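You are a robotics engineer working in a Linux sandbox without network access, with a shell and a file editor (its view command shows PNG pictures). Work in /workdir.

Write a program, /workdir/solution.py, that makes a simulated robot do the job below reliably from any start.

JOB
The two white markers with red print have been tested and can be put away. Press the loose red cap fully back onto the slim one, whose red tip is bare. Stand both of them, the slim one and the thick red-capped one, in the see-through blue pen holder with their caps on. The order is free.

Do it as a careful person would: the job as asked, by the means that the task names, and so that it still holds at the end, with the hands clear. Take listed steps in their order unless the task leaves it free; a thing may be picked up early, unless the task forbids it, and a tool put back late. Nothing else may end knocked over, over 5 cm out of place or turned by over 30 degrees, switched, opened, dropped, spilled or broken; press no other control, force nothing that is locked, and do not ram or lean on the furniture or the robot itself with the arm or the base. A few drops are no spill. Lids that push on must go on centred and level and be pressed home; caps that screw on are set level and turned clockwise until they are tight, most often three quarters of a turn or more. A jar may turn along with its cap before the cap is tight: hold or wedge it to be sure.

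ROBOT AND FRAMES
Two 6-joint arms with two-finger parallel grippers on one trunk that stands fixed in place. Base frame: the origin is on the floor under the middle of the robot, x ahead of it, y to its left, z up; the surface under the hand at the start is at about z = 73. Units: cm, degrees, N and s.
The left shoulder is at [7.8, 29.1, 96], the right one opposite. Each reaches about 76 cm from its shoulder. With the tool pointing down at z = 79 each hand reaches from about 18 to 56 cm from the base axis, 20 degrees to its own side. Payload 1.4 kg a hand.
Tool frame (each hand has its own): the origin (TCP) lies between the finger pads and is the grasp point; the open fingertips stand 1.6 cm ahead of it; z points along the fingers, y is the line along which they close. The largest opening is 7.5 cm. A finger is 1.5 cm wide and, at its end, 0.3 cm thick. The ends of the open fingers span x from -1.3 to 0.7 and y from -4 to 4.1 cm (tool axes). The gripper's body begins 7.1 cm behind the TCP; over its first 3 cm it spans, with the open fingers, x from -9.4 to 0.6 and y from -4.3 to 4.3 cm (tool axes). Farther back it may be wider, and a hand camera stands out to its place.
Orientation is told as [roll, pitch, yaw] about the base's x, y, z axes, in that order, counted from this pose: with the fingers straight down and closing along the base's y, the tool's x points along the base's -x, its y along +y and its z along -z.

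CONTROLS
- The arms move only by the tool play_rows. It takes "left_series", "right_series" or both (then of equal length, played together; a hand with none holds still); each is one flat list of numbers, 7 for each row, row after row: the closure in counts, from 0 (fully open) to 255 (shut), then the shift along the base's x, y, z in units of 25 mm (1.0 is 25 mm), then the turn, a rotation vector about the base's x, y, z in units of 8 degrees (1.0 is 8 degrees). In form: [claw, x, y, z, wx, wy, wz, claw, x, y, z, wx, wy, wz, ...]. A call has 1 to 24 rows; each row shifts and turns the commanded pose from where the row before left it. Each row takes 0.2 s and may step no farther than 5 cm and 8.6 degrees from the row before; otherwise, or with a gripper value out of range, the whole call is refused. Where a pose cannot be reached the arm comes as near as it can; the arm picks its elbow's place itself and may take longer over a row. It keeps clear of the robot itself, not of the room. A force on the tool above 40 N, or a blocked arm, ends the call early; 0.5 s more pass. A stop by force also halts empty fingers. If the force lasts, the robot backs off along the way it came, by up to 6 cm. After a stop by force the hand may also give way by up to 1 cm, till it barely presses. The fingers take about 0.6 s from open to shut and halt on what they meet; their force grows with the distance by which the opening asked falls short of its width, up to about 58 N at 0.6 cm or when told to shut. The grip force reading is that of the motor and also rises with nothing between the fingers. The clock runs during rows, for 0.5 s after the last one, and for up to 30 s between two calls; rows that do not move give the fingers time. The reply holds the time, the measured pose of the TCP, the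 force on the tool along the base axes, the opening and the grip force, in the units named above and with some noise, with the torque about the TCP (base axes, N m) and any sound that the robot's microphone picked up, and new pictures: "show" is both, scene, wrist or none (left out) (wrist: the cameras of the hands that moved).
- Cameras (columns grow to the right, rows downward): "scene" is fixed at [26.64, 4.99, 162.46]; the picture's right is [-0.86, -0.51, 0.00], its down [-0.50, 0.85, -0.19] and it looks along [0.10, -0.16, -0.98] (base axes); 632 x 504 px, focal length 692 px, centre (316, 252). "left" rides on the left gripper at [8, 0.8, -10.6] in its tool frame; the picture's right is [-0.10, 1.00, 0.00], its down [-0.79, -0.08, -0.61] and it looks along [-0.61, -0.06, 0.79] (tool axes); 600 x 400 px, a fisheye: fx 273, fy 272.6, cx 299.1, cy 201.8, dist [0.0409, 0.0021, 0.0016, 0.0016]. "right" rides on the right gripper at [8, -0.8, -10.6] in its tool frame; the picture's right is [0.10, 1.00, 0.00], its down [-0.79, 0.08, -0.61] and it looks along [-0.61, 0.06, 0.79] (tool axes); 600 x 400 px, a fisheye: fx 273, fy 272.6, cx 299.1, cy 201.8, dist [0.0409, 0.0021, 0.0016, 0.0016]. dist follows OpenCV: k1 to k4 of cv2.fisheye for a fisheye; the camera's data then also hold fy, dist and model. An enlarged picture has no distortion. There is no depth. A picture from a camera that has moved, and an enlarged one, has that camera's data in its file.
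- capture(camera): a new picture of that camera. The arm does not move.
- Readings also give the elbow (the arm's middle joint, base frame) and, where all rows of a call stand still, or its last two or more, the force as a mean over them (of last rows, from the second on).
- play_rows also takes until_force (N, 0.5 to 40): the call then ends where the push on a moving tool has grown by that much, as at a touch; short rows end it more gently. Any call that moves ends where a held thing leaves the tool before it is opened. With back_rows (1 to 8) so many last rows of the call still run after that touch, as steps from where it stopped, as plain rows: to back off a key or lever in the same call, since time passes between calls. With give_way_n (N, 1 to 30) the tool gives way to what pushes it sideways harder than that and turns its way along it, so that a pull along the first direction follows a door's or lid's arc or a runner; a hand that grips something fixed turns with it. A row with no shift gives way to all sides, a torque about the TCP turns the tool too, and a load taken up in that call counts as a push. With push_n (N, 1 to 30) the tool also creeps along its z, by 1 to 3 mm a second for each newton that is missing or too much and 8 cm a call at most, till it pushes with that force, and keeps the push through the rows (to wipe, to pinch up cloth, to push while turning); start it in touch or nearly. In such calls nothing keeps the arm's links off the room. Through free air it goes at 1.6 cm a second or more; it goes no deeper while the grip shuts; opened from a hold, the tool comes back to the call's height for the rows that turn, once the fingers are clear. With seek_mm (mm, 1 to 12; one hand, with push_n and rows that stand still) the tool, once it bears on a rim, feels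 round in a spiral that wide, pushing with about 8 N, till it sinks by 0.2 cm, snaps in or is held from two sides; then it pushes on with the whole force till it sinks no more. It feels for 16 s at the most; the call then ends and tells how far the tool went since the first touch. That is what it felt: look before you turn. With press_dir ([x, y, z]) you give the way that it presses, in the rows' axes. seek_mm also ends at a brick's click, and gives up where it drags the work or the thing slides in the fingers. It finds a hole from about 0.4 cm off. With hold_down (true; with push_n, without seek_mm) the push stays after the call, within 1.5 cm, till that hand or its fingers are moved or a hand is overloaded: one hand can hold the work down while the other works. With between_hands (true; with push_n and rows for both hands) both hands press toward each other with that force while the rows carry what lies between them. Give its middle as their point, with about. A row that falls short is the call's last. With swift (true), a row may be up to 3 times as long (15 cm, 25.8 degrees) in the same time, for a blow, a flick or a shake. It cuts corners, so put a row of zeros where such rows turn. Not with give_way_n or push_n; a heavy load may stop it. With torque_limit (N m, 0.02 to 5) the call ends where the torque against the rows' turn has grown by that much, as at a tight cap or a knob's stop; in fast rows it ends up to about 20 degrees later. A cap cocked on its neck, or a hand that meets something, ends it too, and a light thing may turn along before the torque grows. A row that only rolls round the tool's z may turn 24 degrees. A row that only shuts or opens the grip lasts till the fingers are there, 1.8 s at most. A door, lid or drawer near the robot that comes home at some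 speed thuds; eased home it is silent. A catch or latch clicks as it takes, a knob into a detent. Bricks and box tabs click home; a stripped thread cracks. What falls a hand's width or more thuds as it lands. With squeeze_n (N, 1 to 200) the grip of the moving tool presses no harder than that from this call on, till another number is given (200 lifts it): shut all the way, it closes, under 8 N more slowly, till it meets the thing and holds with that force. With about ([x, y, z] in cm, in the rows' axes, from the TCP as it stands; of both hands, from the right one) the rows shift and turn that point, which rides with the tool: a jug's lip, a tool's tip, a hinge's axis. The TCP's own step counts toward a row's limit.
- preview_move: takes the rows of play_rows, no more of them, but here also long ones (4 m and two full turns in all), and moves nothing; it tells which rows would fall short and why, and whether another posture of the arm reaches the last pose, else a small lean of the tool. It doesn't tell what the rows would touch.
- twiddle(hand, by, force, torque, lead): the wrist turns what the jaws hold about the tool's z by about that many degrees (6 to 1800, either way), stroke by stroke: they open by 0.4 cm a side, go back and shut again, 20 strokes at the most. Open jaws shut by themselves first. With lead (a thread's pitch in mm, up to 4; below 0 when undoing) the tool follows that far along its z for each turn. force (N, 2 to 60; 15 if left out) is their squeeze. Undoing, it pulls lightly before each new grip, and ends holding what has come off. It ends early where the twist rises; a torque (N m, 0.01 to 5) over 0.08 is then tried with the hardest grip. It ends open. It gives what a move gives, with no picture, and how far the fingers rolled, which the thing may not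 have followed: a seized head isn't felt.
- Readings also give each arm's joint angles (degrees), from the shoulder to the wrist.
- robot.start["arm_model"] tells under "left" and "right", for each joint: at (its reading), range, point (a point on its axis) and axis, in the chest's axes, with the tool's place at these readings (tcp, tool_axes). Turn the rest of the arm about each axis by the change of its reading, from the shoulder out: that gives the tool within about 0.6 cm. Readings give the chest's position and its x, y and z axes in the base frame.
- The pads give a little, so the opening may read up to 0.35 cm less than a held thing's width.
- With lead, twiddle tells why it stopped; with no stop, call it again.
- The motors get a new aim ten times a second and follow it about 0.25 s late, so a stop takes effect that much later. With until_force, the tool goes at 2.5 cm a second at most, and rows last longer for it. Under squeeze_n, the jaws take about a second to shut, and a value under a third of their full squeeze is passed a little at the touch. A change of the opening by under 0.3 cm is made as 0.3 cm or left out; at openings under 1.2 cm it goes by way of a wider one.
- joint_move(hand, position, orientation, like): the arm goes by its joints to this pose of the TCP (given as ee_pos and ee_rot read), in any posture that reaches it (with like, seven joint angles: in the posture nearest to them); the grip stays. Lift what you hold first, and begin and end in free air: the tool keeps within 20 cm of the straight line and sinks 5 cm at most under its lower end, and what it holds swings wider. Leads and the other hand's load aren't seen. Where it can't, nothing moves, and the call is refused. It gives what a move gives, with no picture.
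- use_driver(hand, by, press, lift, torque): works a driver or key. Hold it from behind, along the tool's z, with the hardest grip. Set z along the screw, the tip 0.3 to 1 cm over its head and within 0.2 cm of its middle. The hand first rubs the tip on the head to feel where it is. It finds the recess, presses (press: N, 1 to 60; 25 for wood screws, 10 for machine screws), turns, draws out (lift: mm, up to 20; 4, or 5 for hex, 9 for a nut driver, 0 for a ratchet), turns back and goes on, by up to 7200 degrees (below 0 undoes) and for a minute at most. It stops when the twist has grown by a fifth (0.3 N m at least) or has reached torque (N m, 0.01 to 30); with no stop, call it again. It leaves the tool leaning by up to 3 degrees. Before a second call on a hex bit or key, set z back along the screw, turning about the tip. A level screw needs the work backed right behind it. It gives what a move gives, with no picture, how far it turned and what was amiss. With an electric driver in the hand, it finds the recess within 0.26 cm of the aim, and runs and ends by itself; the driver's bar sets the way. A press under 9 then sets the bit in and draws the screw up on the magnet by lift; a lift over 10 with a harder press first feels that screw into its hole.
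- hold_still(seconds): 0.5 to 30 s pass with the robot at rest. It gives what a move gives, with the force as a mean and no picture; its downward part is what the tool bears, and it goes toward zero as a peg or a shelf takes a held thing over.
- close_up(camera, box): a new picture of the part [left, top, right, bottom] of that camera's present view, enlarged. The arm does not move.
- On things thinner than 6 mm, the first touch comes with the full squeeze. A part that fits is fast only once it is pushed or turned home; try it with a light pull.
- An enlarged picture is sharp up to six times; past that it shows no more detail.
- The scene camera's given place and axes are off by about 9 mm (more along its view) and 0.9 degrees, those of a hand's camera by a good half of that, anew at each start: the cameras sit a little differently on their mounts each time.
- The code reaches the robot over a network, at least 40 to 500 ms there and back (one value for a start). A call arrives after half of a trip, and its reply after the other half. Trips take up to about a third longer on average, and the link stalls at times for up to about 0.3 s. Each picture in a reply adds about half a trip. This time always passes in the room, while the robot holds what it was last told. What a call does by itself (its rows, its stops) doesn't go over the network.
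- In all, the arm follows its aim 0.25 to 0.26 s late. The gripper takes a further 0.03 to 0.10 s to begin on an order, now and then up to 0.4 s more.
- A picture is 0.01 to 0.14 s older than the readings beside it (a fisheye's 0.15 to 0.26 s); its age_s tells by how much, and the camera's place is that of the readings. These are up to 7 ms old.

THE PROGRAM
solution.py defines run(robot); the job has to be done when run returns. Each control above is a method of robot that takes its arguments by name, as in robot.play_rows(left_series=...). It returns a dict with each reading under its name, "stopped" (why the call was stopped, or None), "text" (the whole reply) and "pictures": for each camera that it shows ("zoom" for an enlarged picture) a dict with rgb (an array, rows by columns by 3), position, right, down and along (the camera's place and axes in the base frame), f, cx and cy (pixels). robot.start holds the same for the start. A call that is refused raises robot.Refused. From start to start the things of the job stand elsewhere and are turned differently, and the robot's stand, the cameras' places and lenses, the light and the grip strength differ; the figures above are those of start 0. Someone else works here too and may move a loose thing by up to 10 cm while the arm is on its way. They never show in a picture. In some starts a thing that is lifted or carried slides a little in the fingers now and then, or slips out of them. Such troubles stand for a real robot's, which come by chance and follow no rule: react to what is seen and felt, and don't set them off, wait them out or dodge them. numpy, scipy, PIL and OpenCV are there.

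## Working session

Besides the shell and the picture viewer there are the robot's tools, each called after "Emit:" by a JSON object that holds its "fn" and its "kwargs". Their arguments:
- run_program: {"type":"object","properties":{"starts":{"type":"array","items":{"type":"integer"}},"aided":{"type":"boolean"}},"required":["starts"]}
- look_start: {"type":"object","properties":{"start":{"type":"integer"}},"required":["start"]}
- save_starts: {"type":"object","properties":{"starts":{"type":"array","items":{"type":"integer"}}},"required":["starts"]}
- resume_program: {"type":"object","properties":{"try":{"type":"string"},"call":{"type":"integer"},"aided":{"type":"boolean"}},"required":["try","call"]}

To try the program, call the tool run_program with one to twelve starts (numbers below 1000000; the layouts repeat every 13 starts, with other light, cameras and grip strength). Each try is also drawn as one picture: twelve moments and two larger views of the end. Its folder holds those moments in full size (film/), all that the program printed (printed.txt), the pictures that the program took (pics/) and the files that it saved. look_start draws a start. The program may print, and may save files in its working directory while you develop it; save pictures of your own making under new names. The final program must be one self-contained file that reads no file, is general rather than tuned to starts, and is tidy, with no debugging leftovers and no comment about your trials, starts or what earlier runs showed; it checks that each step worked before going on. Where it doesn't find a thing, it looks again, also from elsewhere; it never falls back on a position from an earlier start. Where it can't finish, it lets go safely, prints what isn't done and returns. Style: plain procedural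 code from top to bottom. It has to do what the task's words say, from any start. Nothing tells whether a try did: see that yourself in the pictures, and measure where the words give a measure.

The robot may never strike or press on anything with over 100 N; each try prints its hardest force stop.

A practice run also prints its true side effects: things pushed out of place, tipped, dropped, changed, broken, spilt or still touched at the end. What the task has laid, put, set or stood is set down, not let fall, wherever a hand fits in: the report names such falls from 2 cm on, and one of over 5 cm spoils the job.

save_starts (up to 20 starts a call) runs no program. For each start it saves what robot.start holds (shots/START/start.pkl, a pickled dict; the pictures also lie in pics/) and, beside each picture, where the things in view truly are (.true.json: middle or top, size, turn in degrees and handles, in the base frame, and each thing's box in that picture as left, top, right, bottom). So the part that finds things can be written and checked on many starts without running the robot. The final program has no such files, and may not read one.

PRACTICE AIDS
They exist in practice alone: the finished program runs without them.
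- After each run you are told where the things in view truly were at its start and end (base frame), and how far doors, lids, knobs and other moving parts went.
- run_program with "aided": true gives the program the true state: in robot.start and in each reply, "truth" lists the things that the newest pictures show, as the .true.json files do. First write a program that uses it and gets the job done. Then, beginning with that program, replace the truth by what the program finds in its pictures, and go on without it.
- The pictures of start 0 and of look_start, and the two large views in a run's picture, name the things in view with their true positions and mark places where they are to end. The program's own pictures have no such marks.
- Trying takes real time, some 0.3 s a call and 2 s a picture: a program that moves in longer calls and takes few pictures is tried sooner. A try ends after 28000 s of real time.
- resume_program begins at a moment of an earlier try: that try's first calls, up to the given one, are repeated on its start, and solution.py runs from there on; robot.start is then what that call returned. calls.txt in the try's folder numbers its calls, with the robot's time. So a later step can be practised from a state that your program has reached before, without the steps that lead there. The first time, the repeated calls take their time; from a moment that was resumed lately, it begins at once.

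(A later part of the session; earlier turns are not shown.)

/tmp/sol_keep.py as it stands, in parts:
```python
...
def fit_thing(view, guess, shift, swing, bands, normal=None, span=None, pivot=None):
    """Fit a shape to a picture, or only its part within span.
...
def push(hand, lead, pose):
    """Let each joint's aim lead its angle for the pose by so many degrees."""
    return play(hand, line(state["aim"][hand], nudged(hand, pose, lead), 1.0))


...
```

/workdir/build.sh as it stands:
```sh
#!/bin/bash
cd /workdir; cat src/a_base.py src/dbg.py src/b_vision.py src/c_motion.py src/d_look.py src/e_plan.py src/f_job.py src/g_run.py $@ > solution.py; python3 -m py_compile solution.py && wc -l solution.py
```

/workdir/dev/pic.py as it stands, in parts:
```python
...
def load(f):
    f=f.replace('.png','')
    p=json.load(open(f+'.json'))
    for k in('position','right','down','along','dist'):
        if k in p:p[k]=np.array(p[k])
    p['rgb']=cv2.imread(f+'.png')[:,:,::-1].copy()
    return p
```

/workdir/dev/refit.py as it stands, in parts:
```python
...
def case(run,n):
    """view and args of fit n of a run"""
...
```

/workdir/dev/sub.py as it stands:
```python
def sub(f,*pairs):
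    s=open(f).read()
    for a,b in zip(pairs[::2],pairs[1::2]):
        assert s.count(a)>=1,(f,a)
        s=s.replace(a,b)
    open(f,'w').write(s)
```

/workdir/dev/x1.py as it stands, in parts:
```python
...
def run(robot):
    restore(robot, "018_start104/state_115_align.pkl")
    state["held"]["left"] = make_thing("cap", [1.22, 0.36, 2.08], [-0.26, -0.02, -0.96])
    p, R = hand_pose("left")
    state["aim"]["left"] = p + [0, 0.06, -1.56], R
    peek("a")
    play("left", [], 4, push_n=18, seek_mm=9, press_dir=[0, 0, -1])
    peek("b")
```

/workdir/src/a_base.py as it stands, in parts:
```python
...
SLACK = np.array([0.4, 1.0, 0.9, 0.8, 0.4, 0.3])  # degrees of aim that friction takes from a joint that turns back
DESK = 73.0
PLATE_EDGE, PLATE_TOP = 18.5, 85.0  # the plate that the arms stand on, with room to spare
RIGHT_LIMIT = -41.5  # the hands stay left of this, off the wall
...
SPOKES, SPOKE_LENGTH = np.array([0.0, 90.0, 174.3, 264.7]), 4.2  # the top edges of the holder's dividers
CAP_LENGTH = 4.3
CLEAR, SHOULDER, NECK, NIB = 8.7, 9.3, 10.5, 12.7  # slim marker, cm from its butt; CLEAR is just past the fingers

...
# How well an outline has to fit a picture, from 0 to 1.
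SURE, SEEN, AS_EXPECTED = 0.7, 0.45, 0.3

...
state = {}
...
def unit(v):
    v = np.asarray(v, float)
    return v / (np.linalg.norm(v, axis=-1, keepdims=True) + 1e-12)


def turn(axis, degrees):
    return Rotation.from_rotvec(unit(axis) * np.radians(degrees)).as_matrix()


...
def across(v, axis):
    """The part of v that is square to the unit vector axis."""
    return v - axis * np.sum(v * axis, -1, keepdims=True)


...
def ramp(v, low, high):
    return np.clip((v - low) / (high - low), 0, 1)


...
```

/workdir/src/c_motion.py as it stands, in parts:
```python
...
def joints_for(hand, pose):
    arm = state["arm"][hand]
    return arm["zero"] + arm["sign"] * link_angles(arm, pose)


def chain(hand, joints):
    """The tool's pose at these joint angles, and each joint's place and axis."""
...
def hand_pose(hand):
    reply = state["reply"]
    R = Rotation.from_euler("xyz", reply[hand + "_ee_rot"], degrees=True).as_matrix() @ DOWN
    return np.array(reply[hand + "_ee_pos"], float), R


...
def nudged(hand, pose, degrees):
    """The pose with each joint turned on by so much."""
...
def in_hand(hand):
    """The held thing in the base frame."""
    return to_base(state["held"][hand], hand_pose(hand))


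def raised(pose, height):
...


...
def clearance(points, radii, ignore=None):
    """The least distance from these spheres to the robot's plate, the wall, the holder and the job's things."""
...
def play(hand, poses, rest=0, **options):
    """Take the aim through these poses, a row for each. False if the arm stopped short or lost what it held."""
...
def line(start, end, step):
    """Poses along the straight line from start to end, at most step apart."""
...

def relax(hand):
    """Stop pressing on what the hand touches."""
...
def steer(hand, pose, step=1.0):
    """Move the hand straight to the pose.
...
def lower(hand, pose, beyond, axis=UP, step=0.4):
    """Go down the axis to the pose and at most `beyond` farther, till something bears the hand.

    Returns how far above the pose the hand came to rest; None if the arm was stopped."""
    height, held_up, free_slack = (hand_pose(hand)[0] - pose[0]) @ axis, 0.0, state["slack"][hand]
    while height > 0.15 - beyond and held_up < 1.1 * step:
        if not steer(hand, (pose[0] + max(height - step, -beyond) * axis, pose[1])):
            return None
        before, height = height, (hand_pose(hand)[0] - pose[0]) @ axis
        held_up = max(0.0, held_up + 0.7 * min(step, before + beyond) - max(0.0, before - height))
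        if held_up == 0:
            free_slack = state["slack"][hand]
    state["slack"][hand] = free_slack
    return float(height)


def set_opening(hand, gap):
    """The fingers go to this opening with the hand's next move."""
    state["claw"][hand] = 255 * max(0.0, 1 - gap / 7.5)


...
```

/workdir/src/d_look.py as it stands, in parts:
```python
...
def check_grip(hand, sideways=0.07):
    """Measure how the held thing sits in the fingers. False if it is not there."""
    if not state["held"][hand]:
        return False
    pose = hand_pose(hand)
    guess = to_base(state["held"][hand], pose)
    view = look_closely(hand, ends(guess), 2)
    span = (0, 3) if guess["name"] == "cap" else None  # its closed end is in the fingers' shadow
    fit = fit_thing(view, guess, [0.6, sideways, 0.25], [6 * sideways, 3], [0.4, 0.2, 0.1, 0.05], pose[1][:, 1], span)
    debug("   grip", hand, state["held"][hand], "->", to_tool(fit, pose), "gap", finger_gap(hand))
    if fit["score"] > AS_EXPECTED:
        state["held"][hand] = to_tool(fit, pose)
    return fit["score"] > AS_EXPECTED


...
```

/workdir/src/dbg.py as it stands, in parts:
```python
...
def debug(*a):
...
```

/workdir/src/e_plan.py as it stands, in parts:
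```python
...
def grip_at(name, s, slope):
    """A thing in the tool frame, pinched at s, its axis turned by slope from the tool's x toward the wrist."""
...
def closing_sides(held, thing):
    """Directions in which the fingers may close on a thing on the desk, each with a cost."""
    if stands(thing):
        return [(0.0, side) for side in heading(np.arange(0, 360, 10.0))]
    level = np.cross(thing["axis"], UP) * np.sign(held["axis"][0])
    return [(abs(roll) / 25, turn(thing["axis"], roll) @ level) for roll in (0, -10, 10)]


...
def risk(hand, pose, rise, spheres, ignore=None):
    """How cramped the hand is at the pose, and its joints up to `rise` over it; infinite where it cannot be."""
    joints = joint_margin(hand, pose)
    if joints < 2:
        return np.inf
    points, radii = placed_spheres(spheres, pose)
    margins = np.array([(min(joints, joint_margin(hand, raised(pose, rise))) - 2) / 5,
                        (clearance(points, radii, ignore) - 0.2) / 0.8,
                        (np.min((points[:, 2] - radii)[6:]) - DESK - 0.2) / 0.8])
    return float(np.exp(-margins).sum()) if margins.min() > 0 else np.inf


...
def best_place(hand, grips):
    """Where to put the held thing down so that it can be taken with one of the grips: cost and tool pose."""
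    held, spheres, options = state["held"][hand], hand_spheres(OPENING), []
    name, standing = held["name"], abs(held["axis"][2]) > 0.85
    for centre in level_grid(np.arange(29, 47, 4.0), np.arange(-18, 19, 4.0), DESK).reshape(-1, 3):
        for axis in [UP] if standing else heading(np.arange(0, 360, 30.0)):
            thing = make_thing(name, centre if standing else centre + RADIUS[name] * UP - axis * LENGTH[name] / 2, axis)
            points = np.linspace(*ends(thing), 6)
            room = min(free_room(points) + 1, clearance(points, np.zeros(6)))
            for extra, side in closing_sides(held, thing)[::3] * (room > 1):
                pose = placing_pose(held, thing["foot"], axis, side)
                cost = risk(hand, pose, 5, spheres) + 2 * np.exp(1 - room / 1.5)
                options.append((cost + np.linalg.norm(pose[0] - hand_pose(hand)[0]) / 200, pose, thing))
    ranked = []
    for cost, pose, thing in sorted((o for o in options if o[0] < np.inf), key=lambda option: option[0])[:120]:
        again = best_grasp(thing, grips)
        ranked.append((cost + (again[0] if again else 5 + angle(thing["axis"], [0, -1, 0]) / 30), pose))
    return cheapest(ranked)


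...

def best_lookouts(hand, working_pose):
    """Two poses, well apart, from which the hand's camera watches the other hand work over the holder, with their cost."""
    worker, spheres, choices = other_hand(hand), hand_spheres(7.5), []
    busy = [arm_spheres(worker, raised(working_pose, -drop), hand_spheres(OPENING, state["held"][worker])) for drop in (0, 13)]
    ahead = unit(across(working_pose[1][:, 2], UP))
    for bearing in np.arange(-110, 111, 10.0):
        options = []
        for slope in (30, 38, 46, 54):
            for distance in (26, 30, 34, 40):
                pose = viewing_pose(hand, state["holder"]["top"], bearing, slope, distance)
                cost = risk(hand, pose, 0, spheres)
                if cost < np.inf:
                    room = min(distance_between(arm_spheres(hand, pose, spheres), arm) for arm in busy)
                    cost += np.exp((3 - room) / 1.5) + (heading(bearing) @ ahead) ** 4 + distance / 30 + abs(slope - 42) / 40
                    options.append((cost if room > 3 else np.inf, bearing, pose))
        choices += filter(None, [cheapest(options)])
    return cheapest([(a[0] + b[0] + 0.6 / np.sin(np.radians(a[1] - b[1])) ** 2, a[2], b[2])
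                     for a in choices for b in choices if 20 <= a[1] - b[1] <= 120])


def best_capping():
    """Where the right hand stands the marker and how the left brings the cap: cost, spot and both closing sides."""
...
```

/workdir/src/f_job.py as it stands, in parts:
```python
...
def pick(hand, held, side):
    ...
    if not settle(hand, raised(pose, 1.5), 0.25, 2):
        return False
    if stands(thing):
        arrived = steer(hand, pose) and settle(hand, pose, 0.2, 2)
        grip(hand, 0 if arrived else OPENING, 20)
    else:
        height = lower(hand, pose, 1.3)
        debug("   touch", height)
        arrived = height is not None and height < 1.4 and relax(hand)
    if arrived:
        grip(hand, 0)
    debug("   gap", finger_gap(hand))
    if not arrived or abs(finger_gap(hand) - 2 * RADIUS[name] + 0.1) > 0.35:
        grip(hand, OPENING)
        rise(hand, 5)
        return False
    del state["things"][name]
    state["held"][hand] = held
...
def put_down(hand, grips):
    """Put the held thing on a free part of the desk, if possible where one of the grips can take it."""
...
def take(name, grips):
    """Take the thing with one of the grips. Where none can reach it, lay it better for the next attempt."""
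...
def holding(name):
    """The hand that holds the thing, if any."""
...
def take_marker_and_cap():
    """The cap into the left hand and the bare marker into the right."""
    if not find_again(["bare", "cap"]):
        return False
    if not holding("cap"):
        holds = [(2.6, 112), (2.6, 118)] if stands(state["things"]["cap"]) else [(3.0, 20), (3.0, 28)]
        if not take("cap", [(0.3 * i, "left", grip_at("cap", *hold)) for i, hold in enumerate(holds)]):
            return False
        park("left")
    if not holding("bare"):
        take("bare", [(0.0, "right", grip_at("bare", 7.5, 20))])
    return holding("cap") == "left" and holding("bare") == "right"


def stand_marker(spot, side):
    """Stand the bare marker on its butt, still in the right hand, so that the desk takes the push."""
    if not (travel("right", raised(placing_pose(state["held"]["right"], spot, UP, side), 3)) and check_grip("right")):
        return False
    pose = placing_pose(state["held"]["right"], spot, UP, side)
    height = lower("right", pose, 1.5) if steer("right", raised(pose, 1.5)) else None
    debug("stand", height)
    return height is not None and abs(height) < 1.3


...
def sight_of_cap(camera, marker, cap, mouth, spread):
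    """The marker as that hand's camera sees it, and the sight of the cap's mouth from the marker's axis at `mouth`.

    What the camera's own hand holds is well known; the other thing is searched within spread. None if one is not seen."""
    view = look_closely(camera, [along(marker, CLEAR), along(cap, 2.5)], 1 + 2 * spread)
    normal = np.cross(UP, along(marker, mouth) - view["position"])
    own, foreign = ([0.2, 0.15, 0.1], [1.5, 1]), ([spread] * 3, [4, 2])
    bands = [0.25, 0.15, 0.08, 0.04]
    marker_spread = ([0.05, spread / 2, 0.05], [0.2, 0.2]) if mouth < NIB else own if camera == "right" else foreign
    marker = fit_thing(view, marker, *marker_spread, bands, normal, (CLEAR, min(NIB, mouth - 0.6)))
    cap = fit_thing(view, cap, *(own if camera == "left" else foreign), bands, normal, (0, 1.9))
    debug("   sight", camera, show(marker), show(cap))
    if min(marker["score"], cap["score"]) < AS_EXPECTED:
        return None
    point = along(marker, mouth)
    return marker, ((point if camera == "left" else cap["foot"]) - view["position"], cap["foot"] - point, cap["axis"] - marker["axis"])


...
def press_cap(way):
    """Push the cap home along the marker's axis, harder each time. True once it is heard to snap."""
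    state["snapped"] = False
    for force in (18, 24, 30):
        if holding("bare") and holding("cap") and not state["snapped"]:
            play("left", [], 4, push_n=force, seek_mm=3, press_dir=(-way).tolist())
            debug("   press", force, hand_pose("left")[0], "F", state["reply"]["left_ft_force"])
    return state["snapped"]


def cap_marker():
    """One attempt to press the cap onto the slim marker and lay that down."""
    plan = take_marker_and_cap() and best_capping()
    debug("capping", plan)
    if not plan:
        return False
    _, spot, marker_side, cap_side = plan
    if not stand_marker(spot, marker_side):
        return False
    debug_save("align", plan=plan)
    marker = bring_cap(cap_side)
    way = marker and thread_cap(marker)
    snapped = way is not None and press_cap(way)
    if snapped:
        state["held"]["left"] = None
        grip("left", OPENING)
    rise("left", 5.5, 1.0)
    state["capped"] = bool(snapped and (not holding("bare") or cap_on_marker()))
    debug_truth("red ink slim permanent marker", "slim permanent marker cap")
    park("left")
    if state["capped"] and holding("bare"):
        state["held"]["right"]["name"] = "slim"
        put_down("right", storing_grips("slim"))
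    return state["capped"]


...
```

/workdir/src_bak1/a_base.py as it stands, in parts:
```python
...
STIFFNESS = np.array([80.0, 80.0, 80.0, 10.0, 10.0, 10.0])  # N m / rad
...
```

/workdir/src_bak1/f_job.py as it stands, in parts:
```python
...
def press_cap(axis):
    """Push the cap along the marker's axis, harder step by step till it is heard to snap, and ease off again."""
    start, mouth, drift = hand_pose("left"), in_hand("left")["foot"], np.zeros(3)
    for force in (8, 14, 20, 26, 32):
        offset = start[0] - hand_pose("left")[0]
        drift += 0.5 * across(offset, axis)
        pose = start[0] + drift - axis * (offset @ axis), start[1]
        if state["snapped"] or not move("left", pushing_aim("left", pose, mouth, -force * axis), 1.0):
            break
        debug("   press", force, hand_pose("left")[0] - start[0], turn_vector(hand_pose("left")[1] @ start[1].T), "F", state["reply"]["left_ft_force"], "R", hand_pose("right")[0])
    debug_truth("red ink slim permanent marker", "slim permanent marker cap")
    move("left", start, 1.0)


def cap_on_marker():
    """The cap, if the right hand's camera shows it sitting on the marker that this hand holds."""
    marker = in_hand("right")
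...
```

```bash
cd /workdir && cat > /tmp/e.py <<'EOF'
exec(open('dev/sub.py').read())
sub('src/a_base.py', '''DESK = 73.0
''', '''STIFFNESS = np.array([80.0, 80.0, 80.0, 10.0, 10.0, 10.0])  # of the joints, N m per radian
DESK = 73.0
''', '''CAP_LENGTH = 4.3
''', '''CAP_LENGTH, CLIP = 4.3, 1.3  # the pocket clip begins this far from the cap's mouth
''')
sub('src/c_motion.py', '''    while height > 0.15 - beyond and held_up < 1.1 * step:
''', '''    while height > 0.15 - beyond and held_up < (1.1 if height < 0.6 else 1.8) * step:
''', '''def set_opening(hand, gap):''', '''def push(hand, pose, point, force):
    """Aim so far beyond the pose that the hand, held up there, presses at the point with that force (N)."""
    _, places, axes = chain(hand, joints_for(hand, hand_pose(hand)))
    twist = np.degrees(np.cross(axes, (point - places) / 100) @ force / STIFFNESS)
    low, high = state["slack"][hand]
    return play(hand, line(state["aim"][hand], nudged(hand, pose, twist + low + (high - low) * ramp(twist, -0.3, 0.3)), 1.0))


def set_opening(hand, gap):''')
sub('src/d_look.py', '''    span = (0, 3) if guess["name"] == "cap" else None  # its closed end is in the fingers' shadow
    fit = fit_thing(view, guess, [0.6, sideways, 0.25], [6 * sideways, 3], [0.4, 0.2, 0.1, 0.05], pose[1][:, 1], span)
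''', '''    span, depth, swing = ((0, CLIP), 0.1, 1) if guess["name"] == "cap" else (None, 0.2, 2)
    fit = fit_thing(view, guess, [0.6, sideways, depth], [6 * sideways, swing], [0.4, 0.2, 0.1, 0.05], pose[1][:, 1], span)
''')
sub('src/e_plan.py', '''    return [(abs(roll) / 25, turn(thing["axis"], roll) @ level) for roll in (0, -10, 10)]''',
'''    return [((roll / 15) ** 2, turn(thing["axis"], roll) @ level) for roll in (0, -9, 9, -17, 17)]''',
'''    return float(np.exp(-margins).sum()) if margins.min() > 0 else np.inf''',
'''    return float(np.exp(-margins) @ [1, 3, 1]) if margins.min() > 0 else np.inf''',
'''                        (clearance(points, radii, ignore) - 0.2) / 0.8,''', '''                        clearance(points, radii, ignore) - 0.2,''',
'''closing_sides(held, thing)[::3] * (room > 1)''', '''closing_sides(held, thing)[::5] * (room > 1)''')
sub('src/f_job.py', '''        arrived = height is not None and height < 1.4 and relax(hand)
''', '''        arrived = height is not None and height < 1.45
''', '''[(2.6, 112), (2.6, 118)]''', '''[(2.8, 112), (2.8, 118)]''',
'''        take("bare", [(0.0, "right", grip_at("bare", 7.5, 20))])
''', '''        take("bare", standing_grips())
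''', '''    height = lower("right", pose, 1.5) if steer("right", raised(pose, 1.5)) else None
    debug("stand", height)
    return height is not None and abs(height) < 1.3
''', '''    height = lower("right", pose, 2) if steer("right", raised(pose, 1.8)) else None
    debug("stand", height)
    return height is not None and abs(height) < 1.8
''', '''    cap = fit_thing(view, cap, *(own if camera == "left" else foreign), bands, normal, (0, 1.9))''',
'''    cap = fit_thing(view, cap, *(own if camera == "left" else foreign), bands, normal, (0, CLIP))''',
'''    if min(marker["score"], cap["score"]) < AS_EXPECTED:
        return None''', '''    if marker["score"] < AS_EXPECTED or cap["score"] < PARTLY_HIDDEN:
        return None''',
'''    """Push the cap home along the marker's axis, harder each time. True once it is heard to snap."""
    state["snapped"] = False
    for force in (18, 24, 30):
        if holding("bare") and holding("cap") and not state["snapped"]:
            play("left", [], 4, push_n=force, seek_mm=3, press_dir=(-way).tolist())
            debug("   press", force, hand_pose("left")[0], "F", state["reply"]["left_ft_force"])
    return state["snapped"]
''', '''    """Push the cap along the marker's axis, harder step by step till it is heard to snap, and ease off again."""
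    state["snapped"] = False
    if lower("left", raised(hand_pose("left"), -0.7), 0, way) is None:
        return False
    start, mouth, drift = hand_pose("left"), in_hand("left")["foot"], np.zeros(3)
    for force in (7, 14, 21, 28):
        offset = start[0] - hand_pose("left")[0]
        drift += 0.5 * across(offset, way)
        pushed = push("left", (start[0] + drift - way * (offset @ way), start[1]), mouth, -force * way)
        debug("   press", force, hand_pose("left")[0] - start[0], "F", state["reply"]["left_ft_force"], "R", hand_pose("right")[0])
        if not pushed or state["snapped"] and force > 20:
            break
    push("left", (start[0] - way * ((start[0] - hand_pose("left")[0]) @ way) / 2, start[1]), mouth, 0 * way)
    return state["snapped"]
''', '''    plan = take_marker_and_cap() and best_capping()
    debug("capping", plan)
    if not plan:
        return False
''', '''    if not take_marker_and_cap():
        return False
    plan = best_capping()
    debug("capping", plan)
    if not plan:
        put_down("right", standing_grips())
        return False
''')
sub('src/a_base.py', 'SURE, SEEN, AS_EXPECTED = 0.7, 0.45, 0.3', 'SURE, SEEN, AS_EXPECTED, PARTLY_HIDDEN = 0.7, 0.45, 0.3, 0.22')
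sub('src/e_plan.py', '''def best_lookouts(''', '''def standing_grips():
    """The grip that lets the right hand stand the bare marker on the desk, with its neck free."""
    return [(0.0, "right", grip_at("bare", 7.5, 20))]


def best_lookouts(''')
EOF
python3 /tmp/e.py && ./build.sh && cat dev/t22.py dev/refit.py
```

```text
1609 solution.py
import pickle,glob,time
exec(open('solution.py').read())
for f in sorted(glob.glob("runs/01[568]*/state_*_align.pkl")):
    st=pickle.load(open(f,"rb")); state.clear(); state.update(st); state["failures"]=0
    t=time.time(); p=best_capping()
    sp=hand_spheres(1.2)
    below=placing_pose(st["held"]["right"],p[1],UP,p[2]); above=placing_pose(st["held"]["left"],p[1]+SHOULDER*UP,UP,p[3])
    print(f[5:],round(p[0],2),p[1],round(azimuth(p[2])),round(azimuth(p[3])),"arms",round(distance_between(arm_spheres("right", below, sp[:0]), arm_spheres("left", above, sp[:0])),1),"all",round(distance_between(arm_spheres("right", below, sp), arm_spheres("left", above, sp)),1),round(joint_margin("left",above)),round(joint_margin("right",below)),round(time.time()-t,1))
import sys,pickle,glob,os,json; sys.path.insert(0,'/workdir/dev')
exec(''.join(open(f'/workdir/src/{n}.py').read() for n in('a_base','dbg','b_vision')))
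from pic import load
os.system('rm -rf /tmp/f; mkdir /tmp/f'); FITDIR[0]='/tmp/f/'
_c={}
def case(run,n):
    """view and args of fit n of a run"""
    d=glob.glob(f'/workdir/runs/{run}*')[0]
    pos,cx,f,chk,a=pickle.load(open(f'{d}/arg_{n:03d}.pkl','rb'))
    if d not in _c: _c[d]=[(j[:-5],json.load(open(j))) for j in sorted(glob.glob(d+'/pics/*.json')) if 'true' not in j]
    for p,j in _c[d]:
        if np.allclose(j['position'],pos,atol=0.02) and abs(j['f']-f)<0.5:
            v=load(p)
            if int(v['rgb'][::7,::7].astype(int).sum())==chk: return make_view(v),a
    raise KeyError(n)
```

```bash
cd /workdir && cat > /tmp/e.py <<'EOF'
exec(open('dev/sub.py').read())
sub('src/f_job.py', '''    if lower("left", raised(hand_pose("left"), -0.7), 0, way) is None:
''', '''    p, R = hand_pose("left")
    if lower("left", (p - 0.7 * way, R), 0, way) is None:
''')
EOF
python3 /tmp/e.py && ./build.sh && cat > dev/t23.py <<'EOF'
exec(open('/workdir/dev/refit.py').read())
for run in ('020_start111','020_start104'):
  d=glob.glob(f'/workdir/runs/{run}*')[0]
  k=0
  for f in sorted(glob.glob(d+'/arg_*.pkl')):
    a=pickle.load(open(f,'rb'))[4]; n=int(f[-7:-4])
    if isinstance(a[0],dict) and a[0]['name']=='cap' and a[5]==(0,1.9):
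        k+=1
        if k>14: break
        v,a=case(run,n); a=list(a)
        o=fit_thing(v,*a); a[5]=(0,1.3); w=fit_thing(v,*a)
        nrm=unit(a[4])
        print(n,'own' if a[1][0]==0.2 else 'for',f"{o['score']:.2f} {w['score']:.2f}",f"side {(w['foot']-o['foot'])@nrm:.3f} tilt {np.degrees(o['axis']@nrm):.1f} {np.degrees(w['axis']@nrm):.1f}", w['foot']-o['foot'])
EOF
python3 dev/t23.py
```

```text
1610 solution.py
15 for 0.53 0.63 side -0.001 tilt -1.1 -0.8 [ 0.01 -0.01  0.01]
17 own 0.73 0.84 side -0.004 tilt 1.0 1.5 [-0.  0. -0.]
19 for 0.36 0.46 side 0.001 tilt -2.3 -2.7 [-0. -0.  0.]
21 own 0.74 0.85 side -0.005 tilt -6.4 -5.7 [-0.  0. -0.]
23 for 0.38 0.50 side 0.000 tilt -1.0 -1.1 [ 0. -0. -0.]
25 own 0.72 0.84 side -0.006 tilt -6.8 -6.0 [-0.  0.  0.]
27 for 0.29 0.38 side 0.000 tilt -0.1 -0.2 [-0. -0.  0.]
29 own 0.74 0.84 side -0.005 tilt -6.6 -6.0 [-0.  0.  0.]
34 for 0.51 0.61 side 0.000 tilt -3.4 -3.2 [ 0. -0.  0.]
36 own 0.73 0.84 side -0.004 tilt 0.6 1.1 [-0.  0.  0.]
38 for 0.42 0.55 side -0.000 tilt 0.5 0.6 [0. 0. 0.]
40 own 0.77 0.87 side -0.004 tilt -7.7 -7.1 [-0.  0. -0.]
42 for 0.35 0.45 side -0.001 tilt 1.3 1.3 [ 0. -0. -0.]
44 own 0.74 0.84 side -0.005 tilt -8.0 -7.4 [-0.  0. -0.]
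15 for 0.61 0.70 side -0.001 tilt 5.0 5.0 [ 0.  0. -0.]
17 own 0.84 0.89 side -0.000 tilt -0.3 0.0 [ 0.    0.   -0.01]
19 for 0.57 0.71 side -0.003 tilt 1.2 1.3 [ 0.  0. -0.]
21 own 0.86 0.91 side -0.001 tilt -2.4 -2.0 [-0.    0.   -0.01]
23 for 0.55 0.71 side -0.000 tilt 0.6 0.6 [ 0. -0. -0.]
25 own 0.87 0.92 side -0.000 tilt -2.5 -2.2 [ 0.    0.   -0.01]
27 for 0.38 0.50 side -0.001 tilt 1.8 1.9 [0. 0. 0.]
29 own 0.84 0.87 side -0.002 tilt -3.1 -2.5 [-0.    0.   -0.01]
31 for 0.38 0.51 side 0.001 tilt -0.8 -1.0 [-0. -0. -0.]
33 own 0.83 0.86 side -0.001 tilt -2.7 -2.2 [-0.    0.   -0.01]
35 for 0.38 0.49 side 0.002 tilt 0.2 -0.0 [-0. -0. -0.]
37 own 0.83 0.86 side 0.001 tilt -3.0 -2.6 [ 0.    0.   -0.01]
39 for 0.38 0.50 side -0.001 tilt -0.5 -0.6 [ 0. -0. -0.]
41 own 0.83 0.87 side -0.001 tilt -3.1 -2.6 [ 0.    0.   -0.01]
```

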